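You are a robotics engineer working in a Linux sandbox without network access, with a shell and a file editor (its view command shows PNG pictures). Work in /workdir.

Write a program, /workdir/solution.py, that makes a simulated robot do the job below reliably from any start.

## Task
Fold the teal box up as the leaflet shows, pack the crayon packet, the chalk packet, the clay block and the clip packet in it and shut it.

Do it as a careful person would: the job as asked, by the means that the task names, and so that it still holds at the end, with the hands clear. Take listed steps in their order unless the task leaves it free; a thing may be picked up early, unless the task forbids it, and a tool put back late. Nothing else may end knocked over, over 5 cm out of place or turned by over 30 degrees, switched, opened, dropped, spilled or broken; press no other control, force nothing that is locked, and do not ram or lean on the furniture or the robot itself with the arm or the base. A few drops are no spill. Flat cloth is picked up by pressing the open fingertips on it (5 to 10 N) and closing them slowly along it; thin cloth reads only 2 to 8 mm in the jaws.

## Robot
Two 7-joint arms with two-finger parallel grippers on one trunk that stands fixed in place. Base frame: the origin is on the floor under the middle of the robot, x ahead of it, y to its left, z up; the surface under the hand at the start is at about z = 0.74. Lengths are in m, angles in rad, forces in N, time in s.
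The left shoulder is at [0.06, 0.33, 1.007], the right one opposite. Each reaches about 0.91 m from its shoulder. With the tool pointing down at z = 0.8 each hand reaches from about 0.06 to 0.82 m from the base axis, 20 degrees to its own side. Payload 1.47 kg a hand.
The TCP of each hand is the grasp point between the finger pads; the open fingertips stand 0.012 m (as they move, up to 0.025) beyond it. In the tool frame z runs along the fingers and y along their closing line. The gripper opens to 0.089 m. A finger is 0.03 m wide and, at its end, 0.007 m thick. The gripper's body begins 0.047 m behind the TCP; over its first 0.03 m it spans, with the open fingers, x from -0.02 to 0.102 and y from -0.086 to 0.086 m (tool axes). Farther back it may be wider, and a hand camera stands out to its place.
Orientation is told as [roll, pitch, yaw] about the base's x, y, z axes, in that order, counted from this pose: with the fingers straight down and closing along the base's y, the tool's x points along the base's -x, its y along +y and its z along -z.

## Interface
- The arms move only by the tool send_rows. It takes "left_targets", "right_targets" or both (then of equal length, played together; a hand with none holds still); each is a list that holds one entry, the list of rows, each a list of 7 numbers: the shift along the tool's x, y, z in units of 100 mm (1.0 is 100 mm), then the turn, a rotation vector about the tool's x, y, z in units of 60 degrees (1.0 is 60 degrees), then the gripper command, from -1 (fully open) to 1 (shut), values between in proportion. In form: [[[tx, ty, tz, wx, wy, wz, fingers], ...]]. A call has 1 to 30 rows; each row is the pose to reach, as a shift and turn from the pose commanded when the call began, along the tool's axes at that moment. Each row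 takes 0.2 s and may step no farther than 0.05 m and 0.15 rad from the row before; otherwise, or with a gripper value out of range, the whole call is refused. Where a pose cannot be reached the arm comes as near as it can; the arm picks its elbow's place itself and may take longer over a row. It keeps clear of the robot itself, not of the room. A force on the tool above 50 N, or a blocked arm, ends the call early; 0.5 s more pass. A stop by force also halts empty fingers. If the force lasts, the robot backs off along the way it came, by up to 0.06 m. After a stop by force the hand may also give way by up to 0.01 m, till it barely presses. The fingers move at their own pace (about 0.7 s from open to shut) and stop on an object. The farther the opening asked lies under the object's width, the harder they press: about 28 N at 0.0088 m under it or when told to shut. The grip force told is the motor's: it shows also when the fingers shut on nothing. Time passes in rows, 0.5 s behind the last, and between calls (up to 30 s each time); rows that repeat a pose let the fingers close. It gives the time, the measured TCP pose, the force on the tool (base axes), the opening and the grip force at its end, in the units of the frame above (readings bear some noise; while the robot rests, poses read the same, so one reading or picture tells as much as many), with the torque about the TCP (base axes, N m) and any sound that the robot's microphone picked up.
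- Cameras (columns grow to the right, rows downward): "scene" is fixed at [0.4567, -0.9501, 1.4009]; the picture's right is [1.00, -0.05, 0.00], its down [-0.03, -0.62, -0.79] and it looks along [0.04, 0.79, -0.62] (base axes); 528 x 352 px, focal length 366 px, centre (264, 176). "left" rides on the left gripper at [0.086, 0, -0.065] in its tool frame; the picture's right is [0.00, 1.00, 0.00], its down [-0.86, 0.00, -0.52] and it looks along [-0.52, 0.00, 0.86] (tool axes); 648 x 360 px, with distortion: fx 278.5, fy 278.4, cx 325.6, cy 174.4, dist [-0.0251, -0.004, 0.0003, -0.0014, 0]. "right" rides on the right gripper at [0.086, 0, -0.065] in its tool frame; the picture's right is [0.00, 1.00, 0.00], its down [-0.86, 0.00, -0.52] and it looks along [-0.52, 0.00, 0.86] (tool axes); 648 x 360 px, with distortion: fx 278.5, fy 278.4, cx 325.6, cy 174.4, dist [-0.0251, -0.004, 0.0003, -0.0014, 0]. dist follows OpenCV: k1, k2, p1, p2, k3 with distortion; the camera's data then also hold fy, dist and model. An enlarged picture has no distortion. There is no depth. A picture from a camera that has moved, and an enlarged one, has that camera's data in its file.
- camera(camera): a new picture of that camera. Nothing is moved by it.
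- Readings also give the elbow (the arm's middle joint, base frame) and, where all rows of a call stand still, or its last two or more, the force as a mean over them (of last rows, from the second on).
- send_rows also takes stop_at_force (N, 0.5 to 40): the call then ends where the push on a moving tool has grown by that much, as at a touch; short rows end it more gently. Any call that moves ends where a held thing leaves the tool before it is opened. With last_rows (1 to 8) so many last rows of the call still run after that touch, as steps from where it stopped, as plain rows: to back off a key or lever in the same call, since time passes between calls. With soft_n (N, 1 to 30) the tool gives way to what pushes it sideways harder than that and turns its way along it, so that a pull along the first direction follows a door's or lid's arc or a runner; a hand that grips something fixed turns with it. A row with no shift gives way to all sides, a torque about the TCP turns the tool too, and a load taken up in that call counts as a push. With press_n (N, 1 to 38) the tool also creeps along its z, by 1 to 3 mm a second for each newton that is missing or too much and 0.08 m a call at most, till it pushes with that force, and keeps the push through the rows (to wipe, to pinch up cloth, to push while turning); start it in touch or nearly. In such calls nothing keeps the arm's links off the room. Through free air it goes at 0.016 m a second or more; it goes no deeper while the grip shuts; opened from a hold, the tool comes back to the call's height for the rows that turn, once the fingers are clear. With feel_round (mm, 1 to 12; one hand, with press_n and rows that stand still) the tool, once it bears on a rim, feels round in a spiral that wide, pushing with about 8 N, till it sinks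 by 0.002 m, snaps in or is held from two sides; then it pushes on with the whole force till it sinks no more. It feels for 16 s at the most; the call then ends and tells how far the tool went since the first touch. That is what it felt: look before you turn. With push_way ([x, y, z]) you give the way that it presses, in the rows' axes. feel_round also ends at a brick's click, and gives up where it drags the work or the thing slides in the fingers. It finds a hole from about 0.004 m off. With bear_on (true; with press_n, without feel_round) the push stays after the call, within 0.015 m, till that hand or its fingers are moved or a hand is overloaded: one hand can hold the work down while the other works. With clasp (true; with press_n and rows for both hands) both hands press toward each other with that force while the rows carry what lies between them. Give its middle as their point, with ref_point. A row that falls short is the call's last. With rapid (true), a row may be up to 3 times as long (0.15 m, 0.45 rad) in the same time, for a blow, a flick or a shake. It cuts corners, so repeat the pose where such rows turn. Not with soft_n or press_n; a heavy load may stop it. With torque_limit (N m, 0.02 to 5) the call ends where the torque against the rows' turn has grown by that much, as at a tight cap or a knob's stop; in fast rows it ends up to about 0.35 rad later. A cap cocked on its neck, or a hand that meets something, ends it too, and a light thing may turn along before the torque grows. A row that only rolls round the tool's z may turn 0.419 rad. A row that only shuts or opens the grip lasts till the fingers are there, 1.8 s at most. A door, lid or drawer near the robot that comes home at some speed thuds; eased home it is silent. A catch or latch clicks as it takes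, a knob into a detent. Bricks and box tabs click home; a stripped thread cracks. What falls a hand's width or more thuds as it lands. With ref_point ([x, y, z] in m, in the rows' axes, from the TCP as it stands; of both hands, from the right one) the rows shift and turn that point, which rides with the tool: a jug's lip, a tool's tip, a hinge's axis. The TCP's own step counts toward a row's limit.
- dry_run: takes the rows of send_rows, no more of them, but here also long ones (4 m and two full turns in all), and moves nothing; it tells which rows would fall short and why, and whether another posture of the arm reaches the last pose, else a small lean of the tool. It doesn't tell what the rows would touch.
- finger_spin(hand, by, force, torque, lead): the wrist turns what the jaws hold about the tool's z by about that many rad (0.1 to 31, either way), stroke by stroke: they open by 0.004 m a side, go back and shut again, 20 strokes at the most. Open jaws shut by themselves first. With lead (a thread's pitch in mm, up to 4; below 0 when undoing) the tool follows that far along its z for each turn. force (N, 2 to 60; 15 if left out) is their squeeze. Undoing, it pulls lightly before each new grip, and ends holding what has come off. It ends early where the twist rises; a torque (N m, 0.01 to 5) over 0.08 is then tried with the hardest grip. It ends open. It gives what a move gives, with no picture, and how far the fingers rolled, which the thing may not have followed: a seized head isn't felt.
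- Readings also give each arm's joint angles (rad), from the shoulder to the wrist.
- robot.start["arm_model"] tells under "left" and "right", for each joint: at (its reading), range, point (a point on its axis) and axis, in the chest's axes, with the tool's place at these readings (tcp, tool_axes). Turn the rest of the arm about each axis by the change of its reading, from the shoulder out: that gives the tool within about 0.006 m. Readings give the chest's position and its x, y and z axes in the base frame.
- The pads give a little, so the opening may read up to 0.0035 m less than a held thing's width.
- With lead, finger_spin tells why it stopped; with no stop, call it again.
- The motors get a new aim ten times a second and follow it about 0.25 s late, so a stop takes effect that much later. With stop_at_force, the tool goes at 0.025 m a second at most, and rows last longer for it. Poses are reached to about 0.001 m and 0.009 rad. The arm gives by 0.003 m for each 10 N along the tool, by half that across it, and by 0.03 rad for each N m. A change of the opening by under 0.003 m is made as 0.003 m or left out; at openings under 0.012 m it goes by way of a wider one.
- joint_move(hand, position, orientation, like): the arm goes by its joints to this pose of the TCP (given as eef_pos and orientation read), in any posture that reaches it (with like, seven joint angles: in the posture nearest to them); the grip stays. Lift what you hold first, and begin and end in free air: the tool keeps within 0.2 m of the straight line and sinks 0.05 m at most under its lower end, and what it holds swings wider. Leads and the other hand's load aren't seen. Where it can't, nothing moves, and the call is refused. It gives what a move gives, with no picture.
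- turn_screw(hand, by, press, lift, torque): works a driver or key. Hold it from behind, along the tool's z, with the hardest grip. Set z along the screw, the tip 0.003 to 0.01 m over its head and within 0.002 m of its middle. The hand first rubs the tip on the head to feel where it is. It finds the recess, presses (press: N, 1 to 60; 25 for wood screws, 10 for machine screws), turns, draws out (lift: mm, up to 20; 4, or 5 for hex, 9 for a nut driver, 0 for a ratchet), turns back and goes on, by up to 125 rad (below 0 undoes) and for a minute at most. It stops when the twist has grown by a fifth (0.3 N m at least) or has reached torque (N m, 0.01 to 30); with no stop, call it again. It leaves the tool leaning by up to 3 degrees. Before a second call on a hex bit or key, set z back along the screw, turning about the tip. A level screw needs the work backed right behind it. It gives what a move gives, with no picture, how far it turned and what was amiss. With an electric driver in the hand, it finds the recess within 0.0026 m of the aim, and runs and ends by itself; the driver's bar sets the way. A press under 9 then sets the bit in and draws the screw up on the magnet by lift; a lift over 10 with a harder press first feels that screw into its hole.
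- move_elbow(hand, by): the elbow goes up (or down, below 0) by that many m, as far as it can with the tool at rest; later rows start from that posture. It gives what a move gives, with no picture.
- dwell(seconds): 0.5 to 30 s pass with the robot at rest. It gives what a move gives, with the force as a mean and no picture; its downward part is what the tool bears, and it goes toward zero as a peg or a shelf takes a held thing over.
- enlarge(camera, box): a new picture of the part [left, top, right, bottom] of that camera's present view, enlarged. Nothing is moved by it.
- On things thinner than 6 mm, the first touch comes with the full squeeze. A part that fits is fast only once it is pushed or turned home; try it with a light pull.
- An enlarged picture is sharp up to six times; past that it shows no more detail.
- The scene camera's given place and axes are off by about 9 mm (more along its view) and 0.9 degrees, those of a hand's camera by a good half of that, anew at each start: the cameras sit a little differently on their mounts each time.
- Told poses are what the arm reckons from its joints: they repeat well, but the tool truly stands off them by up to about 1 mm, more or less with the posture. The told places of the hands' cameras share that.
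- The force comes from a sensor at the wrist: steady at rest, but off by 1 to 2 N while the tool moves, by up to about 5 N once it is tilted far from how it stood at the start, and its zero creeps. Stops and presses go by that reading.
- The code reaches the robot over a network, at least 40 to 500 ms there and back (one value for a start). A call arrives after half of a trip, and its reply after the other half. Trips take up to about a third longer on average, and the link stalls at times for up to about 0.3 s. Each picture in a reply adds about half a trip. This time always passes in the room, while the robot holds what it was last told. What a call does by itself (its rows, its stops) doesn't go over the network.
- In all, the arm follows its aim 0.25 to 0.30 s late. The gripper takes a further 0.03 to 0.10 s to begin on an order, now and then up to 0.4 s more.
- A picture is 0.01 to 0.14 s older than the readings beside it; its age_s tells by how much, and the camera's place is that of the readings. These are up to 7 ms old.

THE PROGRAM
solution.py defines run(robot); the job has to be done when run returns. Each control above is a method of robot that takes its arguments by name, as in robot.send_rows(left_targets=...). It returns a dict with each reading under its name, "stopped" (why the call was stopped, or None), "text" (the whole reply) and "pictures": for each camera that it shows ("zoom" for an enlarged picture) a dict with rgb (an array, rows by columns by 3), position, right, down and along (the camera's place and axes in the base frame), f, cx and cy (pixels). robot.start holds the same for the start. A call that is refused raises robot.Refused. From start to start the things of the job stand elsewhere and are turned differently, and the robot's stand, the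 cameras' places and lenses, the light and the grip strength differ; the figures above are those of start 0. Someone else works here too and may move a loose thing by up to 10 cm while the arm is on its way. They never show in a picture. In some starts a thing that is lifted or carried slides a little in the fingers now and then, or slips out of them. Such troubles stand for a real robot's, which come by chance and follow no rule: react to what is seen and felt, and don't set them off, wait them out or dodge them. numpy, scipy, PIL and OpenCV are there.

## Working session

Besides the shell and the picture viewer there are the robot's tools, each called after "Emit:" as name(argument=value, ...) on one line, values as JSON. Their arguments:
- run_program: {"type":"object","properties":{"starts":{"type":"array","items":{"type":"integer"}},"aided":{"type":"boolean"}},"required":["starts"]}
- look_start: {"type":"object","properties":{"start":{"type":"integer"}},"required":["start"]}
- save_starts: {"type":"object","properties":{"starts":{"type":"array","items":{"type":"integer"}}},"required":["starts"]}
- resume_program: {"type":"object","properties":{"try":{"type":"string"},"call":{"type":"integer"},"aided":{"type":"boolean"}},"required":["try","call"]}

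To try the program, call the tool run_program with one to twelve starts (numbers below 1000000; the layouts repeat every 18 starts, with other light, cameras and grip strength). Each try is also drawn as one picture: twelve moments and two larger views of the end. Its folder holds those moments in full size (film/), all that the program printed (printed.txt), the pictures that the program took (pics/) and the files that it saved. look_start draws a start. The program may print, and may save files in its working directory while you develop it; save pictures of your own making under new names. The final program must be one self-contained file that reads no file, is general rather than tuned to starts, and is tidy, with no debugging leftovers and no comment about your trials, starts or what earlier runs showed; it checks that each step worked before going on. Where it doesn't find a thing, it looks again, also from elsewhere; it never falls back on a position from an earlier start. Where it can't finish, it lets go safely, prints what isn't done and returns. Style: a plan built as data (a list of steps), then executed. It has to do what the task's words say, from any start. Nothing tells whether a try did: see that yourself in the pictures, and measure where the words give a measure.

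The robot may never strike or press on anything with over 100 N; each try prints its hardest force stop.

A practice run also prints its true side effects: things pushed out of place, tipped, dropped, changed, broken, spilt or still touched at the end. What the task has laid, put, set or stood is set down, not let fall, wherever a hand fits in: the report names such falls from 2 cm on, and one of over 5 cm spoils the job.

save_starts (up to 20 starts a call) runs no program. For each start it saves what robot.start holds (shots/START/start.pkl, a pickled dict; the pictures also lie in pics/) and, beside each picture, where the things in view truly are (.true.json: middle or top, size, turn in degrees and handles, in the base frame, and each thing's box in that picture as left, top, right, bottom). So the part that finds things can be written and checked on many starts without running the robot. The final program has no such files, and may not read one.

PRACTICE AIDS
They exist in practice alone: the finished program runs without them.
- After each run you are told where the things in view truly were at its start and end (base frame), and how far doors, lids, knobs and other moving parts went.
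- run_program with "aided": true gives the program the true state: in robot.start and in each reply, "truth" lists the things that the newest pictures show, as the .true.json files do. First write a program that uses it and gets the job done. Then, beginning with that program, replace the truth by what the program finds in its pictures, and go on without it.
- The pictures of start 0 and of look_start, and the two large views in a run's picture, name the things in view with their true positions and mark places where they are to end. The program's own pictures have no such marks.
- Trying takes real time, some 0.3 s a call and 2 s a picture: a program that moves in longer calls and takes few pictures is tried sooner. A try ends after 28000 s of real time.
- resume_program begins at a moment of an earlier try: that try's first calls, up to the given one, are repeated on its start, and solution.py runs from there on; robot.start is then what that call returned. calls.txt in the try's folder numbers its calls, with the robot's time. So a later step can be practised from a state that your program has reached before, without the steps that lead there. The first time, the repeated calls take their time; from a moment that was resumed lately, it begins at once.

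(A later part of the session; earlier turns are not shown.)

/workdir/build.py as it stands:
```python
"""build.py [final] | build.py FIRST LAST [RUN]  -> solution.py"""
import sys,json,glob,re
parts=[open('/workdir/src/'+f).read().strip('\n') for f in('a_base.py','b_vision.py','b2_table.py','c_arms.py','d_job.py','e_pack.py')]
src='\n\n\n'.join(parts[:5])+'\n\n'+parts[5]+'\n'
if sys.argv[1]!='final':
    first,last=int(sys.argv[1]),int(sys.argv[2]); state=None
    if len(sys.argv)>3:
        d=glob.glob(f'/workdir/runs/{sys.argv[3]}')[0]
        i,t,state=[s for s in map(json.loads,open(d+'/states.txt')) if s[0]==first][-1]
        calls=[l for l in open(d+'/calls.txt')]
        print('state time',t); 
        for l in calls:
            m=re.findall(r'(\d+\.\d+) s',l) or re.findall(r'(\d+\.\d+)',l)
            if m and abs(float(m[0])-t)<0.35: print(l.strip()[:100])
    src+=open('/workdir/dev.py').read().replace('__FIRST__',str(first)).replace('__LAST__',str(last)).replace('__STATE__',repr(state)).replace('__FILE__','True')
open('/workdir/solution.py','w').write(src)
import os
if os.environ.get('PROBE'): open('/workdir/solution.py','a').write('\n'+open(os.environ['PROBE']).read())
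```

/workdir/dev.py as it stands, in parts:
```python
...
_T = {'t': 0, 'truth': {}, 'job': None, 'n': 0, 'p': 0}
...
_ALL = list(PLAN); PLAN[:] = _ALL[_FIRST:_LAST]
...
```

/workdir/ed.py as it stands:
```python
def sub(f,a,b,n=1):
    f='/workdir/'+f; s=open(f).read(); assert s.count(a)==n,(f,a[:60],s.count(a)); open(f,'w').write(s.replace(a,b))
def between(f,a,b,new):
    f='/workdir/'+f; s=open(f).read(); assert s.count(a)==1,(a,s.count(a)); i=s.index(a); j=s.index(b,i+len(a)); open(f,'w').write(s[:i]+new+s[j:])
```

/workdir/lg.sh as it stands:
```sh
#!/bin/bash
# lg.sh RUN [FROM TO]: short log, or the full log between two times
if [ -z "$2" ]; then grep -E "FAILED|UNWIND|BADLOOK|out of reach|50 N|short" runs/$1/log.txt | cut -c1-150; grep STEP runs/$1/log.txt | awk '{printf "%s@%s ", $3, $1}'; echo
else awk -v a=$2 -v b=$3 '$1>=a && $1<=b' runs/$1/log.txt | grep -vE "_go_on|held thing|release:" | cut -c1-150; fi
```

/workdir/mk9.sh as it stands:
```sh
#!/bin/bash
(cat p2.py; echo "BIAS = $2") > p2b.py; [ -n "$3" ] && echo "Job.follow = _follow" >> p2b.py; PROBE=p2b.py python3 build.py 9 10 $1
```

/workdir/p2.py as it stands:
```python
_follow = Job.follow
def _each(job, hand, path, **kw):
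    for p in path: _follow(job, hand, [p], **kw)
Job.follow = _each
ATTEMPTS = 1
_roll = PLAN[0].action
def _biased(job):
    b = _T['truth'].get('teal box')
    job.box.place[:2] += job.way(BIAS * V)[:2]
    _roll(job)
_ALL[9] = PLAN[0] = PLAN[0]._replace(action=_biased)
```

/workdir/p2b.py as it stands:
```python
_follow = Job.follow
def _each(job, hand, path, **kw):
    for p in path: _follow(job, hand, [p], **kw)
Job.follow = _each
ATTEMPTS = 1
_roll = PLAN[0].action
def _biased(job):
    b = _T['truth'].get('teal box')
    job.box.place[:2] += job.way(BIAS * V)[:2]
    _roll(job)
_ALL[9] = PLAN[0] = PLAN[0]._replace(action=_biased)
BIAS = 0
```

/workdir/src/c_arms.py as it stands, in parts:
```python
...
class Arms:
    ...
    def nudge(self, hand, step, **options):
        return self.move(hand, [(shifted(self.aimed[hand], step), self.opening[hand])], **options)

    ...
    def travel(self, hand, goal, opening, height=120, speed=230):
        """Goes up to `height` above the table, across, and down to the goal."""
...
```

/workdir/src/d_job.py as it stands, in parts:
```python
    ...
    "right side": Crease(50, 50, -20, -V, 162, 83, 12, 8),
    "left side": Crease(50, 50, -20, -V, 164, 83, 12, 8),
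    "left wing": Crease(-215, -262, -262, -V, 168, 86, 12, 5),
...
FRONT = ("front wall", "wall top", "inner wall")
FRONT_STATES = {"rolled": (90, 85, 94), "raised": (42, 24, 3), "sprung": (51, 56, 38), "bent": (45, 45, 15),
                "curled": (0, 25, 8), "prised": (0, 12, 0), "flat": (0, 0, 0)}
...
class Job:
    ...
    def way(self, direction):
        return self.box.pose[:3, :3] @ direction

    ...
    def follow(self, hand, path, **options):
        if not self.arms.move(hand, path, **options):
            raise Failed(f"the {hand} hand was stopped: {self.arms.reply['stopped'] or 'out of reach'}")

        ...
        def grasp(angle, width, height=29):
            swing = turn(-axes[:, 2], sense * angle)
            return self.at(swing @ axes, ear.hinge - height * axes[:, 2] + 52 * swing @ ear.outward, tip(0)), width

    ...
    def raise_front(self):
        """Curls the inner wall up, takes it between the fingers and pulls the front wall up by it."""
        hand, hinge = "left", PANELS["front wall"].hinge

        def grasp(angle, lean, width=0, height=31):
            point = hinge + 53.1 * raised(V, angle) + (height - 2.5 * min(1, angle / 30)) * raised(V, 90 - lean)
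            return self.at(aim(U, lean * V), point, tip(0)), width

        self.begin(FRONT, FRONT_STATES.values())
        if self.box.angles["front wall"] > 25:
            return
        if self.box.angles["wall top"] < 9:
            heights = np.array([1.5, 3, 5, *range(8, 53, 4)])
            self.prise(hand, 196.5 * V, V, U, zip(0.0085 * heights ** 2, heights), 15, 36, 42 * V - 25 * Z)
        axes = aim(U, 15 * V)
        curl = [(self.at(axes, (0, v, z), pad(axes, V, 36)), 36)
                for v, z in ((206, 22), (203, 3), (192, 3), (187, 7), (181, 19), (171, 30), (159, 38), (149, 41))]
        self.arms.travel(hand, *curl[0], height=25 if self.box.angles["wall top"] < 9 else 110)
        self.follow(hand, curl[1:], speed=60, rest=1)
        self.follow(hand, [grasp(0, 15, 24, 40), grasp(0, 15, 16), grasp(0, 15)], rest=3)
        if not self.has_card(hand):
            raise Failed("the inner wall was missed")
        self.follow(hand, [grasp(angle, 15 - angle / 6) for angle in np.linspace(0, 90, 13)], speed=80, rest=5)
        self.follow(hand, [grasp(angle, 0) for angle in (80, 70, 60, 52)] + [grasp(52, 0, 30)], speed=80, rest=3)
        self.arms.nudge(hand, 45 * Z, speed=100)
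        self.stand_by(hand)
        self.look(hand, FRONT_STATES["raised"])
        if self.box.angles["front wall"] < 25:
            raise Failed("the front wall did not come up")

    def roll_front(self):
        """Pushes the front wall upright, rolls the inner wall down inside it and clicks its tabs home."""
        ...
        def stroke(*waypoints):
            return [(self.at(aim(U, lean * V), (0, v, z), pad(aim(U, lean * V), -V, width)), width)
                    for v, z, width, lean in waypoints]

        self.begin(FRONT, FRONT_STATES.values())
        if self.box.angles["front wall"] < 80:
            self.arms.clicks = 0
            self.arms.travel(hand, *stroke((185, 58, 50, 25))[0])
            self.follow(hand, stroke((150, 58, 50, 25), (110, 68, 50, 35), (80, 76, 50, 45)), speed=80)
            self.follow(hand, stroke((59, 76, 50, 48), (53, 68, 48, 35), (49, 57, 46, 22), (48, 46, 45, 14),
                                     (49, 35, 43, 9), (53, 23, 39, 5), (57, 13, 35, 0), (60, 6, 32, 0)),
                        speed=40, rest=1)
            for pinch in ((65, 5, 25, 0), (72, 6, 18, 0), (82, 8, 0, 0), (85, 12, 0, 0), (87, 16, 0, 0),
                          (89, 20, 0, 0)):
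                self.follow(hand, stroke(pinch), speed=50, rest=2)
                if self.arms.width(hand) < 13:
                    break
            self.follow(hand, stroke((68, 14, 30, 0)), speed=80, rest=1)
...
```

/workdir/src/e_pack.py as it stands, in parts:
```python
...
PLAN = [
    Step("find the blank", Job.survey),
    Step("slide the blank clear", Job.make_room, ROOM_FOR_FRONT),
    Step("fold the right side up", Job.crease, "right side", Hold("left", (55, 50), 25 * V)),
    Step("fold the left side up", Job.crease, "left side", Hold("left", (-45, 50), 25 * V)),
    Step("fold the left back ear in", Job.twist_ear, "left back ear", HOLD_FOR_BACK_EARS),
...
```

View /workdir/v/m.png

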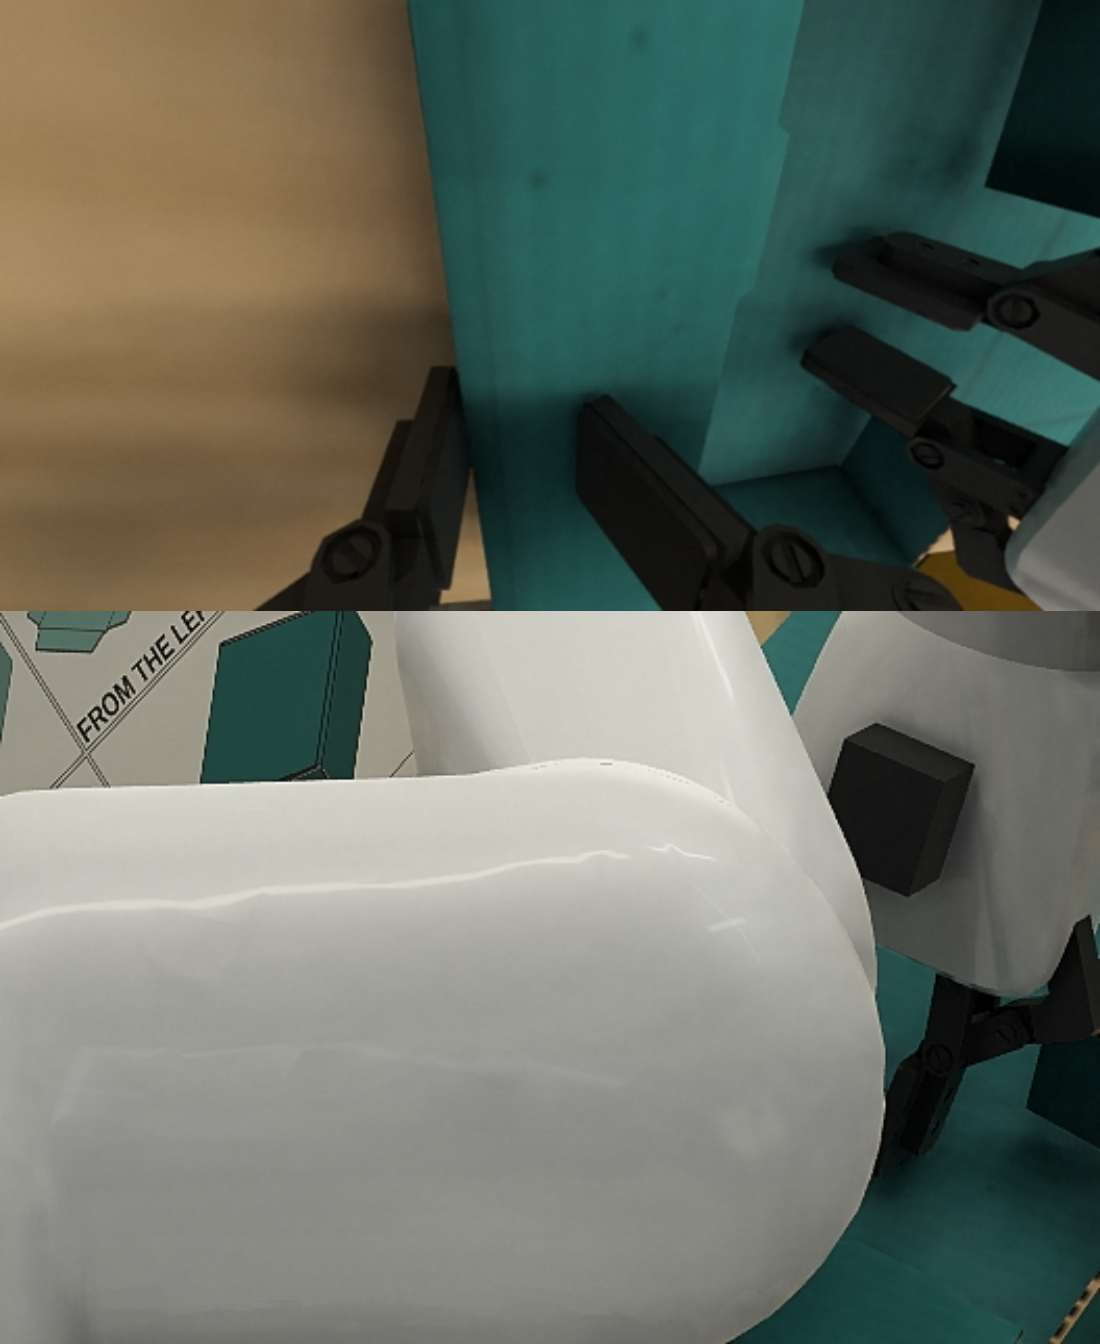

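```bash
cd /workdir && cp src/d_job.py d_job_open_stroke.py && python3 - <<'E'
from ed import *
between('src/d_job.py','            self.arms.travel(hand, *stroke((185, 58, 50, 25))[0])','            for pinch in (','''            self.arms.travel(hand, *stroke((160, 100, 0, 25))[0])
            self.follow(hand, stroke((150, 62, 0, 25)), speed=120)
            self.follow(hand, stroke((125, 62, 0, 25), (105, 68, 0, 25), (85, 70, 0, 28), (70, 72, 0, 30),
                                     (68, 72, 45, 30), (50, 67, 45, 30), (44, 57, 48, 22), (41, 46, 50, 15),
                                     (43, 33, 48, 10), (48, 21, 43, 5), (54, 11, 37, 0), (59, 5, 32, 0)),
                        speed=40, rest=1)
''')
E
./mk9.sh 058_start40 0; grep -h -A3 "STEP 9" runs/0{49,5[0-8]}_start*/log.txt | grep -E "roll_front|_after" | awk '{print $2,$4,$5,$6,$7,$12,$13,$14,$15,$16,$17,$18}' | head -70
```

```text
state time 349.5
163 349.5 s send_rows
164 349.5 s camera
roll_front:1041 -1.1 151.4 63.1 w0.0 fw17 wt46 iw22    
roll_front:1041 -0.5 149.4 63.1 w0.0 fw17 wt54 iw16    
roll_front:1041 2.4 151.0 63.9 w0.0 off3 fw18 wt46 iw20   
roll_front:1041 0.2 152.3 64.5 w0.0 off3 fw18 wt52 iw14   
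roll_front:1042 0.2 73.9 6.1 w33.6 rfe90 fw90 wt97 iw55 ls90 lfe91 
roll_front:1048 -0.7 77.2 4.0 w27.3 iw63      
roll_front:1041 -0.0 151.8 64.5 w0.0 off3 fw18 wt50 iw16   
roll_front:1041 -0.6 151.6 62.0 w0.0 fw15 wt52 iw18    
roll_front:1074 1.5 151.8 62.7 w0.0 fw17 wt52 iw16    
_after_stop:606 -1.0 -41.3 8.9 w31.7 off16 rs90 rfe92 fw90 wt97 iw34 ls90
roll_front:1074 0.3 151.8 62.5 w0.0 fw16 wt51 iw17    
_after_stop:606 -0.1 -41.0 8.7 w31.6 off13 ls90 rs90 fw89 rfe90 wt96 lfe90
roll_front:1074 -0.6 149.9 63.8 w0.0 fw18 wt54 iw14    
roll_front:1075 0.8 72.2 13.6 w36.4 off9 ls90 fw90 lfe91 wt97 iw60 rs90
roll_front:1074 -0.1 150.6 63.1 w0.0 fw16 wt56 iw15    
_after_stop:606 -0.8 -41.5 8.7 w30.4 off15 fw90 rs90 wt98 ls90 rfe91 iw55
roll_front:1074 -0.6 151.3 63.6 w0.0 fw17 wt53 iw17    
_after_stop:606 -0.9 -40.0 9.1 w31.6 off13 ls90 fw90 lfe90 wt97 rs90 iw56
roll_front:1074 -1.0 149.7 64.4 w0.0 fw18 wt49 iw19    
_after_stop:606 -0.9 -40.2 9.0 w31.6 off13 rfe90 fw90 wt97 iw56 ls90 lfe90
roll_front:1074 1.9 151.4 63.0 w0.0 fw17 wt53 iw14    
_after_stop:606 0.4 -41.4 9.1 w31.5 off15 rs90 fw90 rfe90 wt97 ls90 iw56
roll_front:1134 0.3 151.4 65.0 w0.0 off3 iw18 wt44 fw19   
_after_stop:648 -0.7 -42.6 8.8 w32.0 off14 lfe90 iw56 wt97 fw90 rfe90 ls90
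roll_front:1149 0.2 150.7 64.0 w0.0 fw7 wt59 iw22    
roll_front:1150 -0.8 60.4 20.8 w35.7 off21 ls90 fw73 rs90 wt74 iw41 
roll_front:1156 -1.1 62.3 21.2 w34.6 off21      
roll_front:1149 0.4 150.5 62.8 w0.0 fw6 wt61 iw22    
roll_front:1150 -0.0 67.5 16.8 w42.9 off13 fw66 wt88 rs90 ls90  
roll_front:1156 0.1 70.7 15.5 w42.4 off11 fw62 wt90    
roll_front:1149 1.8 152.0 64.3 w0.0 off4 fw18 wt52 iw14   
roll_front:1150 2.0 73.9 7.8 w32.0 off4 rs90 rfe92 fw90 wt98 ls90 lfe92
roll_front:1156 1.8 76.0 6.3 w28.1 iw61      
roll_front:1149 1.6 150.5 62.8 w0.0 fw16 wt55 iw15    
_after_stop:653 -0.9 -40.9 8.9 w31.6 off16 fw90 wt97 iw56 ls90 lfe90 rs90
roll_front:1149 0.2 150.9 63.4 w0.0 fw17 wt54 iw16    
_after_stop:653 -1.6 -40.8 8.5 w31.1 off16 rfe90 fw90 wt97 rs90 iw56 lfe90
roll_front:1149 0.7 150.8 64.2 w0.0 fw18 wt50 iw16    
_after_stop:653 -0.3 -41.3 8.5 w31.5 off16 fw90 wt97 iw57 rfe90 rs90 lfe91
roll_front:1149 -0.0 150.6 63.8 w0.0 fw17 wt53 iw17    
_after_stop:653 -1.0 -39.6 8.6 w31.2 off15 ls90 fw90 rs90 wt97 lfe90 iw56
```

Emit:
resume_program(try="058_start40", call=163, aided=true)

```text
start 40: the program ran to its end; ended at 395 s after 30 calls; force stops 0; side effects: art box is still touched; picture: runs/062_start40/film.png
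truly, at the start (base frame, m): teal box middle [0.454, -0.167, 0.741], turned -165.0 degrees; crayon packet middle [0.422, 0.279, 0.757], turned -109.0 degrees; teal box inside top [0.454, -0.169, 0.743], turned -165.0 degrees; chalk packet middle [0.392, 0.194, 0.759], turned -109.0 degrees; clay block middle [0.545, 0.237, 0.758], turned -109.0 degrees; clip packet middle [0.515, 0.152, 0.758], turned -109.0 degrees; teal box front wall middle [0.424, -0.058, 0.741], turned to -0.0 degrees (shut 90.0, open 0.0); teal box wall top middle [0.416, -0.029, 0.741], turned to -0.0 degrees (shut 90.0, open 0.0); teal box inner wall middle [0.408, -0.001, 0.741], turned to -0.0 degrees (shut 90.0, open 0.0); teal box left side middle [0.577, -0.133, 0.741], turned to 0.0 degrees (shut 90.0, open 0.0); teal box left front ear middle [0.547, -0.025, 0.741], turned to -0.0 degrees (shut 90.0, open 0.0); teal box right side middle [0.33, -0.201, 0.741], turned to 0.0 degrees (shut 90.0, open 0.0); teal box right front ear middle [0.301, -0.093, 0.741], turned to -0.0 degrees (shut 90.0, open 0.0); teal box back wall middle [0.484, -0.276, 0.741], turned to -0.0 degrees (shut 90.0, open 0.0); teal box left back ear middle [0.607, -0.242, 0.741], turned to 0.0 degrees (shut 90.0, open 0.0); teal box right back ear middle [0.36, -0.31, 0.741], turned to 0.0 degrees (shut 90.0, open 0.0)
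truly, at the end (base frame, m): teal box middle [0.473, -0.144, 0.741], turned -176.0 degrees; crayon packet middle [0.422, 0.279, 0.757], turned -109.0 degrees; teal box inside top [0.474, -0.146, 0.743], turned -176.0 degrees; chalk packet middle [0.392, 0.194, 0.759], turned -109.0 degrees; clip packet middle [0.515, 0.152, 0.758], turned -109.0 degrees; teal box back wall middle [0.481, -0.257, 0.741], turned to 0.2 degrees (shut 90.0, open 0.0); teal box right back ear middle [0.407, -0.233, 0.768], turned to 87.0 degrees (shut 90.0, open 0.0); teal box left back ear middle [0.551, -0.224, 0.768], turned to 87.0 degrees (shut 90.0, open 0.0); teal box right side middle [0.372, -0.151, 0.768], turned to 90.2 degrees (shut 90.0, open 0.0); teal box left side middle [0.575, -0.138, 0.768], turned to 89.2 degrees (shut 90.0, open 0.0); teal box inner wall middle [0.468, -0.065, 0.769], turned to 92.8 degrees (shut 90.0, open 0.0); teal box wall top middle [0.468, -0.061, 0.795], turned to 86.4 degrees (shut 90.0, open 0.0); teal box front wall middle [0.468, -0.058, 0.768], turned to 89.5 degrees (shut 90.0, open 0.0); teal box right front ear middle [0.396, -0.066, 0.768], turned to 89.6 degrees (shut 90.0, open 0.0); teal box left front ear middle [0.541, -0.057, 0.768], turned to 89.6 degrees (shut 90.0, open 0.0); teal box lid middle [0.487, -0.365, 0.742], turned to -0.2 degrees (shut 90.0, open 0.0)
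truly, parts that move: teal box front wall turns from 90 (shut) to 0 (open) degrees: -0 at the start, -0.5 to 90.5 on the way, 89.5 at the end; teal box wall top turns from 90 (shut) to 0 (open) degrees: -0 at the start, -0.2 to 98.3 on the way, 86.4 at the end; teal box inner wall turns from 90 (shut) to 0 (open) degrees: -0 at the start, -3.1 to 109.5 on the way, 92.8 at the end; teal box left side turns from 90 (shut) to 0 (open) degrees: 0 at the start, 0 to 145.1 on the way, 89.2 at the end; teal box left front ear turns from 90 (shut) to 0 (open) degrees: -0 at the start, -24.4 to 149.2 on the way, 89.6 at the end; teal box right side turns from 90 (shut) to 0 (open) degrees: 0 at the start, 0 to 152.5 on the way, 90.2 at the end; teal box right front ear turns from 90 (shut) to 0 (open) degrees: -0 at the start, -50.9 to 149.3 on the way, 89.6 at the end; teal box back wall turns from 90 (shut) to 0 (open) degrees: -0 at the start, -0.7 to 1.4 on the way, 0.2 at the end
The box is folded, packed and shut.
```

```bash
cd /workdir && ./lg.sh 062_start40 0 9999 | cut -c1-120
```

```text
 350 STEP 9 roll the inner wall down #0
 352    _each:1585 l 1.6 150.2 63.3 w0.0 F -1 4 7   iw15 rbe87 lbe87 wt55 rs87 ls86 fw17 lfe87 rfe87
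 354    _each:1585 l 0.8 124.6 61.6 w0.0 F -0 1 2   iw7 wt48 fw50
 355    _each:1585 l 0.4 104.3 67.2 w0.0 F -0 2 2   wt46 fw68
 356    _each:1585 l 0.4 83.7 69.8 w0.0 F -0 2 3   fw83
 358    _each:1585 l 0.7 69.1 72.3 w0.0 F -0 2 3   fw90 lfe92 rfe90
 359    _each:1585 l 0.8 86.2 61.3 w44.8 F -0 0 4   iw9 wt59 fw84 lfe89
 361    _each:1585 l 0.8 70.1 55.4 w45.6 F -1 4 6   wt64 fw90 lfe94
 362    _each:1585 l 1.1 67.6 49.1 w48.8 F -1 5 7   iw14 wt74
 364    _each:1585 l 1.6 66.7 42.6 w50.0 F -2 7 10 off4  iw16 wt84 ls89 rfe92
 365    _each:1585 l 1.8 66.6 33.1 w50.0 F -1 4 10 off4  iw18 wt98 rs90
 367    _each:1585 l 2.4 68.9 24.7 w46.0 F -1 4 10 off6  iw36 lfe92
 369    _each:1585 l 2.0 71.6 13.3 w38.0 F 1 1 5   iw51
 370    _each:1585 l 1.6 73.7 7.3 w32.8 F 0 1 5 off3  iw55 rfe90
 371    _each:1585 l 1.6 76.4 5.9 w27.2 F 2 0 3   iw62 lfe90
 373    _each:1585 l 1.5 78.0 6.1 w24.4 F 4 -3 0 off3  iw73 wt90
 374    _each:1585 l 1.7 81.2 6.2 w18.4 F 2 -1 0   iw93 wt77
 376    _each:1585 l 0.6 86.0 7.4 w9.6 F 4 -2 -5 off4  iw110 wt71
 377    _each:1585 l 0.1 81.9 13.1 w29.6 F 0 -0 0   iw101 wt78
 379    _each:1585 l 0.6 82.7 79.9 w29.6 F 0 -0 0   
 380  LOOK #1 474.3 -146.1 3.4 | 1.3 -2.1 -0.6 | e0.88 n158 m0 rs89/90 fw88/90 wt85/80 iw94/100
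 386     >> heard: click, click
 386    _each:1585 l 1.8 80.7 56.6 w60.0 F -1 1 7 off5  iw97 wt82
 388    _each:1585 l 2.2 80.1 56.0 w61.6 F -3 3 16 off10  iw93 wt86
 390    _after_stop:653 r -0.4 -41.0 9.1 w31.6 F -4 -3 32 off17  
 391    _play:641 l -1.2 82.4 86.1 w59.6 F 0 0 0   
 391    roll_front:1170 l -1.2 82.4 86.1 w59.6 F 0 0 0   
 395  LOOK #2 474.0 -146.4 3.6 | 1.0 -2.4 -0.4 | e0.77 n164 m0 fw88/90
```

```bash
cd /workdir && cp d_job_open_stroke.py src/d_job.py && python3 - <<'E'
from ed import *
sub('src/d_job.py','''        self.follow(hand, [grasp(angle, 0) for angle in (80, 70, 60, 52)] + [grasp(52, 0, 30)], speed=80, rest=3)
        self.arms.nudge(hand, 45 * Z, speed=100)
''','''        self.follow(hand, [grasp(90 - 63 * part, -30 * part) for part in np.linspace(0, 1, 9)], speed=80, rest=10)
        self.follow(hand, [grasp(32, -20), grasp(38, -10), grasp(38, -10, 30)], speed=80, rest=3)
        self.follow(hand, [grasp(38, -10, 30, 76)], speed=100)
''')
sub('src/d_job.py','"raised": (42, 24, 3), "sprung": (51, 56, 38), "bent": (45, 45, 15),','"raised": (38, 46, 14), "sprung": (51, 56, 38), "straight": (42, 24, 3),')
E
cat > p2.py <<'E'
_follow = Job.follow
def _each(job, hand, path, **kw):
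    if _T['step'] != 9: return _follow(job, hand, path, **kw)
    for p in path: _follow(job, hand, [p], **kw)
Job.follow = _each
ATTEMPTS = 1
def _biased(job):
    job.box.place[:2] += job.way(BIAS * V)[:2]
    Job.roll_front(job)
_ALL[9] = PLAN[-1] = PLAN[-1]._replace(action=_biased)
E
cat > mk9.sh <<'E'
#!/bin/bash
# mk9.sh FIRST RUN BIAS [whole]
(cat p2.py; echo "BIAS = $3") > p2b.py; [ -n "$4" ] && echo "Job.follow = _follow" >> p2b.py; PROBE=p2b.py python3 build.py $1 10 $2
E
./mk9.sh 8 058_start36 0
```

```text
state time 324.7
145 324.7 s send_rows
146 324.9 s camera
```

Emit:
resume_program(try="058_start36", call=145, aided=true)

```text
start 36: the program ran to its end; ended at 425 s after 57 calls; force stops 0; side effects: art box is still touched; picture: runs/063_start36/film.png
truly, at the start (base frame, m): teal box middle [0.462, -0.216, 0.741], turned -157.0 degrees; crayon packet middle [0.578, 0.161, 0.757], turned -88.0 degrees; teal box inside top [0.462, -0.217, 0.743], turned -157.0 degrees; chalk packet middle [0.58, 0.071, 0.759], turned -88.0 degrees; clay block middle [0.708, 0.165, 0.758], turned -88.0 degrees; clip packet middle [0.71, 0.075, 0.758], turned -88.0 degrees; teal box left back ear middle [0.623, -0.27, 0.741], turned to 0.0 degrees (shut 90.0, open 0.0); teal box back wall middle [0.505, -0.32, 0.741], turned to -0.0 degrees (shut 90.0, open 0.0); teal box left side middle [0.58, -0.166, 0.741], turned to 0.0 degrees (shut 90.0, open 0.0); box leaflet middle [0.798, -0.257, 0.873], turned -77.0 degrees; teal box left lid wing middle [0.656, -0.378, 0.741], turned to 0.0 degrees (shut 90.0, open 0.0); teal box lid middle [0.547, -0.42, 0.741], turned to 0.0 degrees (shut 90.0, open 0.0); teal box left front ear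 middle [0.536, -0.063, 0.741], turned to -0.0 degrees (shut 90.0, open 0.0); teal box front wall middle [0.418, -0.111, 0.741], turned to -0.0 degrees (shut 90.0, open 0.0); teal box right back ear middle [0.387, -0.369, 0.741], turned to 0.0 degrees (shut 90.0, open 0.0); order board middle [0.644, 0.118, 0.744], turned -88.0 degrees
truly, at the end (base frame, m): teal box middle [0.484, -0.214, 0.741], turned -170.0 degrees; crayon packet middle [0.578, 0.161, 0.757], turned -88.0 degrees; teal box inside top [0.484, -0.216, 0.743], turned -170.0 degrees; chalk packet middle [0.58, 0.071, 0.759], turned -88.0 degrees; teal box back wall middle [0.503, -0.326, 0.741], turned to 0.2 degrees (shut 90.0, open 0.0); teal box left back ear middle [0.57, -0.285, 0.768], turned to 87.5 degrees (shut 90.0, open 0.0); teal box right back ear middle [0.427, -0.31, 0.768], turned to 87.6 degrees (shut 90.0, open 0.0); teal box left side middle [0.584, -0.197, 0.768], turned to 89.0 degrees (shut 90.0, open 0.0); teal box right side middle [0.383, -0.232, 0.768], turned to 89.0 degrees (shut 90.0, open 0.0); teal box inner wall middle [0.47, -0.136, 0.769], turned to 93.0 degrees (shut 90.0, open 0.0); teal box wall top middle [0.47, -0.132, 0.795], turned to 86.2 degrees (shut 90.0, open 0.0); teal box front wall middle [0.469, -0.129, 0.768], turned to 89.5 degrees (shut 90.0, open 0.0); teal box left front ear middle [0.541, -0.12, 0.768], turned to 89.6 degrees (shut 90.0, open 0.0); teal box right front ear middle [0.398, -0.144, 0.768], turned to 89.6 degrees (shut 90.0, open 0.0); teal box lid middle [0.521, -0.432, 0.742], turned to -0.1 degrees (shut 90.0, open 0.0); teal box left lid wing middle [0.638, -0.416, 0.742], turned to 0.1 degrees (shut 90.0, open 0.0)
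truly, parts that move: teal box left back ear turns from 90 (shut) to 0 (open) degrees: 0 at the start, -17.4 to 150 on the way, 87.5 at the end; teal box back wall turns from 90 (shut) to 0 (open) degrees: -0 at the start, -0.1 to 1.5 on the way, 0.2 at the end; teal box left side turns from 90 (shut) to 0 (open) degrees: 0 at the start, 0 to 142.5 on the way, 89 at the end; teal box left lid wing turns from 90 (shut) to 0 (open) degrees: 0 at the start, 0 to 0.1 on the way, 0.1 at the end; teal box lid turns from 90 (shut) to 0 (open) degrees: 0 at the start, -0.3 to 0 on the way, -0.1 at the end; teal box left front ear turns from 90 (shut) to 0 (open) degrees: -0 at the start, -17.4 to 149.9 on the way, 89.6 at the end; teal box front wall turns from 90 (shut) to 0 (open) degrees: -0 at the start, -0.1 to 90.6 on the way, 89.5 at the end; teal box right back ear turns from 90 (shut) to 0 (open) degrees: 0 at the start, -25.9 to 150.1 on the way, 87.6 at the end
The box is folded, packed and shut.
```

```bash
cd /workdir && ./lg.sh 063_start36 355 9999 | cut -c1-120
```

```text
 355    _each:1585 l 0.9 133.2 45.5 w36.5 F 1 4 1   iw14 wt41 fw14
 358    _each:1585 l 0.6 144.2 32.8 w3.0 F 1 -3 0 off4  iw18 wt44 fw11
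 362    _each:1585 l 0.2 88.6 81.4 w2.7 F -1 3 -4   iw-2 wt8 fw84
 367    _each:1585 l -0.0 118.1 54.8 w3.0 F -2 -0 4 off5  iw21 wt61 fw38
 370    _each:1585 l 0.6 123.1 61.2 w30.0 F -0 0 -0   iw8 wt32 fw43
 372    _each:1585 l 0.3 115.2 105.6 w30.0 F 0 -0 -1   
 373  LOOK #3 487.0 -218.0 9.5 | 3.0 -3.0 -0.5 | e0.64 n147 m915 wt47/31 iw14/8
 373 STEP 9 roll the inner wall down #22
 377    _each:1586 l 0.6 172.3 46.7 w49.8 F 0 1 0   
 379    _each:1586 l 0.7 129.4 53.4 w49.8 F 0 1 0   wt36 fw68
 380    _each:1586 l 0.6 97.1 58.4 w49.8 F 0 2 0   fw86
 381    _each:1586 l 1.2 75.5 58.0 w50.2 F 1 2 1   lfe94 iw12 wt47 fw90 rfe92
 383    _each:1586 l -0.1 71.8 54.4 w47.1 F -1 2 2   iw16 wt59
 384    _each:1586 l 1.4 69.1 50.5 w47.1 F -1 2 3   lfe96 iw19 wt69 rfe94
 385    _each:1586 l 1.4 68.8 44.1 w45.2 F -2 2 6 off4  iw25 wt78 ls88
 388    _after_stop:653 r -1.5 -39.7 8.2 w31.2 F -3 -1 29 off15  lfe90 wt92 rfe90 rs89
 389    _play:641 l 2.0 69.7 34.8 w44.5 F 2 2 3 off4  
 389    _each:1586 l 2.0 69.7 34.8 w44.5 F 2 2 3 off4  
 392    _after_stop:653 r -1.2 -39.7 8.1 w31.2 F -4 -2 30 off15  iw33 wt98 ls90
 393    _play:641 l 1.5 71.8 25.5 w38.8 F -1 2 6 off4  
 393    _each:1586 l 1.5 71.8 25.5 w38.8 F -1 2 6 off4  
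 396    _after_stop:653 r -1.7 -39.8 8.2 w31.5 F -4 -2 31 off15  iw49
 396    _play:641 l 0.5 73.9 15.1 w35.3 F 0 1 2   
 396    _each:1586 l 0.5 73.9 15.1 w35.3 F 0 1 2   
 399    _after_stop:653 r -1.7 -39.8 8.0 w31.5 F -4 -2 31 off15  iw56
 400    _play:641 l 1.2 75.5 8.5 w31.9 F -1 1 4   
 400    _each:1586 l 1.2 75.5 8.5 w31.9 F -1 1 4   
 401    _each:1586 l 1.3 78.1 7.4 w27.4 F -1 3 4   iw63
 403    _each:1586 l 1.2 80.5 7.8 w22.8 F 1 0 2   iw78 wt86
 405    _each:1586 l 1.0 86.8 8.2 w9.1 F 0 6 4 off5  iw110 wt70
 406    _each:1586 l 0.1 83.2 13.8 w30.4 F 0 -0 -0   iw100 wt79
 408    _each:1586 l 0.5 82.8 80.7 w30.4 F 0 0 0   
 410  LOOK #4 486.3 -216.1 9.6 | 2.3 -2.1 -0.4 | e0.89 n167 m0 rs86/89 fw88/90 wt85/80 iw94/99
 414     >> heard: click, click
 416    _each:1586 l 0.2 81.1 57.7 w60.8 F -2 2 8 off6  iw98 wt81
 417    _each:1586 l 0.5 80.6 57.1 w61.2 F -3 5 16 off11  iw94 wt86
 420    _after_stop:653 r -1.6 -41.8 7.9 w31.5 F -5 -2 32 off15  
 421    _play:641 l -0.3 82.1 86.4 w58.9 F 0 0 -0   
 421    roll_front:1170 l -0.3 82.1 86.4 w58.9 F 0 0 -0   
 425  LOOK #5 486.1 -216.3 9.8 | 2.1 -2.3 -0.2 | e0.81 n167 m0 ls85/89 fw88/90
```

```bash
cd /workdir && python3 - <<'E'
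from ed import *
sub('src/d_job.py','"raised": (38, 46, 14), "sprung": (51, 56, 38), "straight": (42, 24, 3),','"raised": (42, 32, 8), "sprung": (51, 56, 38), "bent": (42, 48, 16),')
sub('src/d_job.py','''(80, 76, 50, 45)), speed=80)
            self.follow(hand, stroke((59, 76, 50, 48), (53, 68, 48, 35), (49, 57, 46, 22), (48, 46, 45, 14),''','''(80, 79, 52, 45)), speed=80)
            self.follow(hand, stroke((57, 79, 52, 47), (50, 69, 51, 34), (47, 57, 49, 22), (47, 46, 46, 14),''')
sub('src/d_job.py','grasp(90 - 63 * part, -30 * part)','grasp(90 - 68 * part, -30 * part)')
E
for r in runs/0{49,5[0-8]}_start*; do [ -f $r/log.txt ] && echo $r $(awk '/STEP 2 /{f=1} /STEP 4 /{exit} f && /LOOK/' $r/log.txt | grep -oE "(rs|ls)[0-9]+/[0-9]+" | tr '\n' ' ') $(awk '/STEP 2 /{f=1} /STEP 4 /{exit} f' $r/log.txt | grep -oE " (rs|ls)[0-9]+( |$)" | tr '\n' ' '); done 2>/dev/null | grep rs | cut -c6-150; ./mk9.sh 9 063_start36 6 whole
```

```text
049_start1 rs93/93 ls85/85 rs39 rs14 rs149 rs93 ls14 ls140 ls85
049_start11 rs92/92 ls85/85 rs40 rs15 rs148 rs92 ls10 ls140 ls85
049_start13 rs92/92 ls85/86 rs40 rs15 rs148 rs92 ls14 ls141 ls86
049_start16 ls85/85 rs40 rs15 rs145 rs89 ls48 ls20 ls15 ls141 ls85
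049_start3 rs91/91 ls86/86 rs39 rs15 rs146 rs91 ls48 ls20 ls15 ls141 ls86
049_start8 rs120/12 rs68/12 rs11/12 rs46/12 rs13/12 rs90/91 rs12 rs14 rs10 rs52 rs23 rs14 rs148 rs91 ls44 ls18 ls142 ls87
051_start18 ls82/82 rs39 rs14 rs144 rs88 ls11 ls137 ls82 ls143 ls87
051_start20 rs85/85 ls84/84 rs40 rs15 rs142 rs85 ls45 ls18 ls16 ls140 ls84
051_start23 ls84/84 rs40 rs14 rs144 rs87 ls44 ls17 ls139 ls84 ls144 ls88
051_start26 ls85/85 rs38 rs13 rs144 rs87 ls46 ls19 ls16 ls140 ls85
051_start28 rs86/86 ls85/84 rs40 rs15 rs142 rs86 ls44 ls18 ls14 ls140 ls84
051_start29 ls84/84 rs8 rs143 rs86 ls10 ls139 ls84
051_start31 ls85/85 rs42 rs16 rs145 rs89 ls12 ls140 ls85
051_start32 ls83/83 rs39 rs14 rs146 rs90 ls46 ls18 ls16 ls138 ls83 ls143 ls88
058_start36 ls84/84 rs37 rs13 rs143 rs86 ls13 ls139 ls84
058_start37 rs90/90 ls84/84 rs38 rs14 rs146 rs90 ls13 ls140 ls84
058_start38 ls85/85 rs40 rs16 rs14 rs142 rs86 ls45 ls18 ls16 ls140 ls85
058_start40 rs90/90 rs40 rs15 rs146 rs90 ls45 ls18 ls15 ls141 ls86
058_start41 ls85/85 rs38 rs14 rs143 rs86 ls43 ls17 ls140 ls85
058_start42 rs103/82 rs83/82 rs94/94 ls84/84 rs41 rs16 rs14 rs138 rs82 rs149 rs94 ls14 ls140 ls84
058_start43 rs91/91 ls85/85 rs40 rs15 rs152 rs91 ls47 ls19 ls16 ls140 ls85
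state time 373.4
166 373.4 s send_rows
167 373.6 s camera
```

Emit:
resume_program(try="063_start36", call=166, aided=true)

```text
start 36: the program ran to its end; ended at 406 s after 18 calls; force stops 0; side effects: art box is still touched; picture: runs/064_start36/film.png
truly, at the start (base frame, m): teal box middle [0.462, -0.216, 0.741], turned -157.0 degrees; crayon packet middle [0.578, 0.161, 0.757], turned -88.0 degrees; teal box inside top [0.462, -0.217, 0.743], turned -157.0 degrees; chalk packet middle [0.58, 0.071, 0.759], turned -88.0 degrees; clay block middle [0.708, 0.165, 0.758], turned -88.0 degrees; clip packet middle [0.71, 0.075, 0.758], turned -88.0 degrees; teal box left back ear middle [0.623, -0.27, 0.741], turned to 0.0 degrees (shut 90.0, open 0.0); teal box back wall middle [0.505, -0.32, 0.741], turned to -0.0 degrees (shut 90.0, open 0.0); teal box left side middle [0.58, -0.166, 0.741], turned to 0.0 degrees (shut 90.0, open 0.0); box leaflet middle [0.798, -0.257, 0.873], turned -77.0 degrees; teal box left lid wing middle [0.656, -0.378, 0.741], turned to 0.0 degrees (shut 90.0, open 0.0); teal box lid middle [0.547, -0.42, 0.741], turned to 0.0 degrees (shut 90.0, open 0.0); teal box left front ear middle [0.536, -0.063, 0.741], turned to -0.0 degrees (shut 90.0, open 0.0); teal box front wall middle [0.418, -0.111, 0.741], turned to -0.0 degrees (shut 90.0, open 0.0); teal box right back ear middle [0.387, -0.369, 0.741], turned to 0.0 degrees (shut 90.0, open 0.0); order board middle [0.644, 0.118, 0.744], turned -88.0 degrees
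truly, at the end (base frame, m): teal box middle [0.484, -0.214, 0.741], turned -170.0 degrees; crayon packet middle [0.578, 0.161, 0.757], turned -88.0 degrees; teal box inside top [0.484, -0.216, 0.743], turned -170.0 degrees; chalk packet middle [0.58, 0.071, 0.759], turned -88.0 degrees; teal box back wall middle [0.503, -0.326, 0.741], turned to 0.2 degrees (shut 90.0, open 0.0); teal box left back ear middle [0.57, -0.286, 0.768], turned to 87.5 degrees (shut 90.0, open 0.0); teal box right back ear middle [0.427, -0.31, 0.768], turned to 87.6 degrees (shut 90.0, open 0.0); teal box left side middle [0.585, -0.197, 0.768], turned to 89.1 degrees (shut 90.0, open 0.0); teal box right side middle [0.384, -0.231, 0.768], turned to 89.2 degrees (shut 90.0, open 0.0); teal box inner wall middle [0.471, -0.136, 0.769], turned to 92.4 degrees (shut 90.0, open 0.0); teal box wall top middle [0.47, -0.132, 0.795], turned to 86.9 degrees (shut 90.0, open 0.0); teal box front wall middle [0.47, -0.129, 0.768], turned to 89.5 degrees (shut 90.0, open 0.0); teal box left front ear middle [0.542, -0.12, 0.768], turned to 89.6 degrees (shut 90.0, open 0.0); teal box right front ear middle [0.399, -0.144, 0.768], turned to 89.6 degrees (shut 90.0, open 0.0); teal box lid middle [0.521, -0.433, 0.742], turned to -0.2 degrees (shut 90.0, open 0.0); teal box left lid wing middle [0.637, -0.416, 0.742], turned to 0.1 degrees (shut 90.0, open 0.0)
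truly, parts that move: teal box left back ear turns from 90 (shut) to 0 (open) degrees: 0 at the start, 0 to 87.5 on the way, 87.5 at the end; teal box back wall turns from 90 (shut) to 0 (open) degrees: -0 at the start, -0 to 1.5 on the way, 0.2 at the end; teal box left side turns from 90 (shut) to 0 (open) degrees: 0 at the start, 0 to 90.5 on the way, 89.1 at the end; teal box left lid wing turns from 90 (shut) to 0 (open) degrees: 0 at the start, 0 to 0.1 on the way, 0.1 at the end; teal box lid turns from 90 (shut) to 0 (open) degrees: 0 at the start, -0.3 to 0 on the way, -0.2 at the end; teal box left front ear turns from 90 (shut) to 0 (open) degrees: -0 at the start, -0 to 91.8 on the way, 89.6 at the end; teal box front wall turns from 90 (shut) to 0 (open) degrees: -0 at the start, -0 to 90.5 on the way, 89.5 at the end; teal box right back ear turns from 90 (shut) to 0 (open) degrees: 0 at the start, 0 to 87.7 on the way, 87.6 at the end
The box is folded, packed and shut.
```

```bash
cd /workdir && sed -i 's/"left side": Crease(50, 50, -20, -V, 164, 83/"left side": Crease(50, 50, -20, -V, 167, 83/' src/d_job.py; ./lg.sh 064_start36 0 9999 | cut -c1-120; for s in 38 41 40; do echo == $s; awk '/STEP 20 /{f=1} /FAILED 20/{if(f){print;exit}} f' runs/058_start$s/log.txt | grep -vE "held thing|release:|hold:" | cut -c1-150; done
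```

```text
 373 STEP 9 roll the inner wall down #0
 378    roll_front:1150 l 1.0 97.8 60.9 w52.8 F 0 2 0   lbe88 rbe88 iw9 wt37 ls84 rs86 fw80 lfe88 rfe88
 382    roll_front:1151 l 0.4 71.6 9.6 w30.4 F -0 -2 3 off6  iw58 wt98 ls90 rs90 fw90 lfe92 rfe92
 383    roll_front:1156 l 0.3 72.0 9.2 w27.0 F 1 -4 3 off7  iw62 lfe90 rfe90
 385    roll_front:1156 l 0.3 75.2 9.6 w21.3 F 1 -6 1 off6  iw83 wt83
 386    roll_front:1156 l 0.6 80.8 10.2 w9.1 F -1 1 5 off3  iw109 wt71
 387    roll_front:1159 l 0.6 82.3 13.2 w30.4 F 0 0 0   iw101 wt78
 389    roll_front:1160 l 0.5 82.3 80.3 w30.4 F -0 -0 -1   
 391  LOOK #1 487.0 -215.9 9.4 | 3.0 -1.9 -0.6 | e0.90 n166 m0 rs87/89 fw88/90 wt85/79 iw94/100
 397     >> heard: click, click
 397    roll_front:1167 l 0.9 80.0 57.6 w60.8 F -2 3 9 off6  iw98 wt81
 398    roll_front:1167 l 1.1 80.0 56.9 w61.2 F -4 6 17 off11  iw93 wt87
 401    _after_stop:653 r -1.3 -41.6 8.0 w31.5 F -2 -1 29 off15  
 402    _play:641 l -0.3 81.8 86.2 w58.9 F -0 0 -0   
 402    roll_front:1170 l -0.3 81.8 86.2 w58.9 F -0 0 -0   
 406  LOOK #2 486.2 -216.5 9.6 | 2.2 -2.5 -0.4 | e0.81 n168 m0 ls85/89 fw88/90
== 38
 793 STEP 20 shut the lid #351
 796  LOOK #66 494.6 -111.8 360.2 | -1.4 -2.8 0.2 | e0.38 n176 m0 bw33/35 l2/-1
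 803    shut:1362 l -0.0 103.0 18.4 w60.1 F 0 1 -0   
 813    shut:1364 r 0.1 -120.3 158.7 w88.9 F 0 -1 -0   bw88 l6
 819    shut:1366 r 0.2 -47.9 67.4 w89.3 F 1 -2 1   bw90 l66 lbe90
 821    shut:1367 l 0.1 113.3 95.3 w60.1 F -0 0 -0   
 824    shut:1368 l 0.3 81.2 76.3 w60.1 F -1 3 1   bw88 l69 f108
 826    shut:1369 l -0.6 84.4 62.7 w60.1 F 0 2 -2   l75 f106
 826    shut:1369 r 0.5 -46.6 63.8 w89.3 F -1 -1 5 off4  
 828    shut:1372 l -0.4 125.6 64.4 w60.1 F -0 0 -0   f92
 829     >> stopped in row 2 (right hand): the force on the tool changed by as much as was asked; the commanded pose now lies on the row's line, as fa
 829    shut:1373 r 2.3 -45.0 66.1 w89.6 F -2 -1 4  STOP bw86 l78 f90
 829 FAILED 20 Failed("the right hand was stopped: stopped in row 2 (right hand): the force on the tool changed by as much as was asked; the commanded
== 41
 868 STEP 20 shut the lid #379
 870  LOOK #69 491.5 -107.5 0.8 | -0.5 -2.5 -0.2 | e0.40 n190 m0 bw35/35 l1/-0
 878    shut:1362 l -0.4 103.4 17.2 w59.8 F 0 1 -1   
 887    shut:1364 r -0.6 -120.6 158.2 w88.9 F 1 -1 -2   bw87 l6
 894    shut:1366 r -0.3 -47.8 66.7 w89.2 F 1 -2 -0   rbe90 bw90 l66 lbe90
 896    shut:1367 l -0.1 113.8 95.0 w59.8 F 1 0 -1   
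 898    shut:1368 l -0.2 80.6 76.0 w59.8 F 1 3 1   bw88 l70 f109
 900    shut:1369 l -0.3 84.7 63.1 w59.8 F 1 3 -2   l77 f104
 900    shut:1369 r 0.4 -47.1 63.4 w89.2 F 0 -3 2 off4  
 902    shut:1372 l -1.1 125.4 63.9 w59.8 F 1 0 -1   f91
 904     >> stopped in row 2 (right hand): the force on the tool changed by as much as was asked; the commanded pose now lies on the row's line, as fa
 904    shut:1373 r 0.6 -47.5 65.0 w89.6 F -0 -2 2  STOP 
 904 FAILED 20 Failed("the right hand was stopped: stopped in row 2 (right hand): the force on the tool changed by as much as was asked; the commanded
== 40
 699 STEP 20 shut the lid #358
 701  LOOK #67 491.7 -105.3 0.9 | -1.3 -1.3 -0.1 | e0.41 n163 m0 bw33/34 l1/-1
 708    shut:1362 l -0.8 102.0 17.6 w59.6 F 0 1 1   
 716    shut:1364 r -0.3 -120.6 157.0 w88.8 F 0 -1 -1   bw88 l6
 722    shut:1366 r -0.1 -48.2 65.4 w89.2 F 0 -2 1   bw90 lbe90 rbe90 l68
 724    shut:1367 l -1.3 112.4 94.7 w59.6 F 0 0 1   
 726    shut:1368 l -0.5 80.7 76.3 w60.0 F -1 4 2   bw88 l71 f108
 728    shut:1369 l -1.2 84.6 62.8 w59.6 F 1 3 0   l77 f104
 728    shut:1369 r 0.5 -47.3 61.9 w89.2 F -1 -2 5   
 729    shut:1372 l -1.9 123.9 63.7 w59.6 F 0 -0 1   f95
 730    shut:1373 r 0.2 -46.9 53.4 w88.8 F -0 -0 2   l87 f92
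 734    shut:1374 r 0.4 -46.6 46.4 w89.2 F -0 0 4   l93 f87
 735    shut:1375 r -0.3 -55.1 105.3 w88.8 F -0 1 -0   
 742  LOOK #68 492.3 -106.7 1.2 | -0.7 -1.7 0.2 | e0.66 n142 m0 
```

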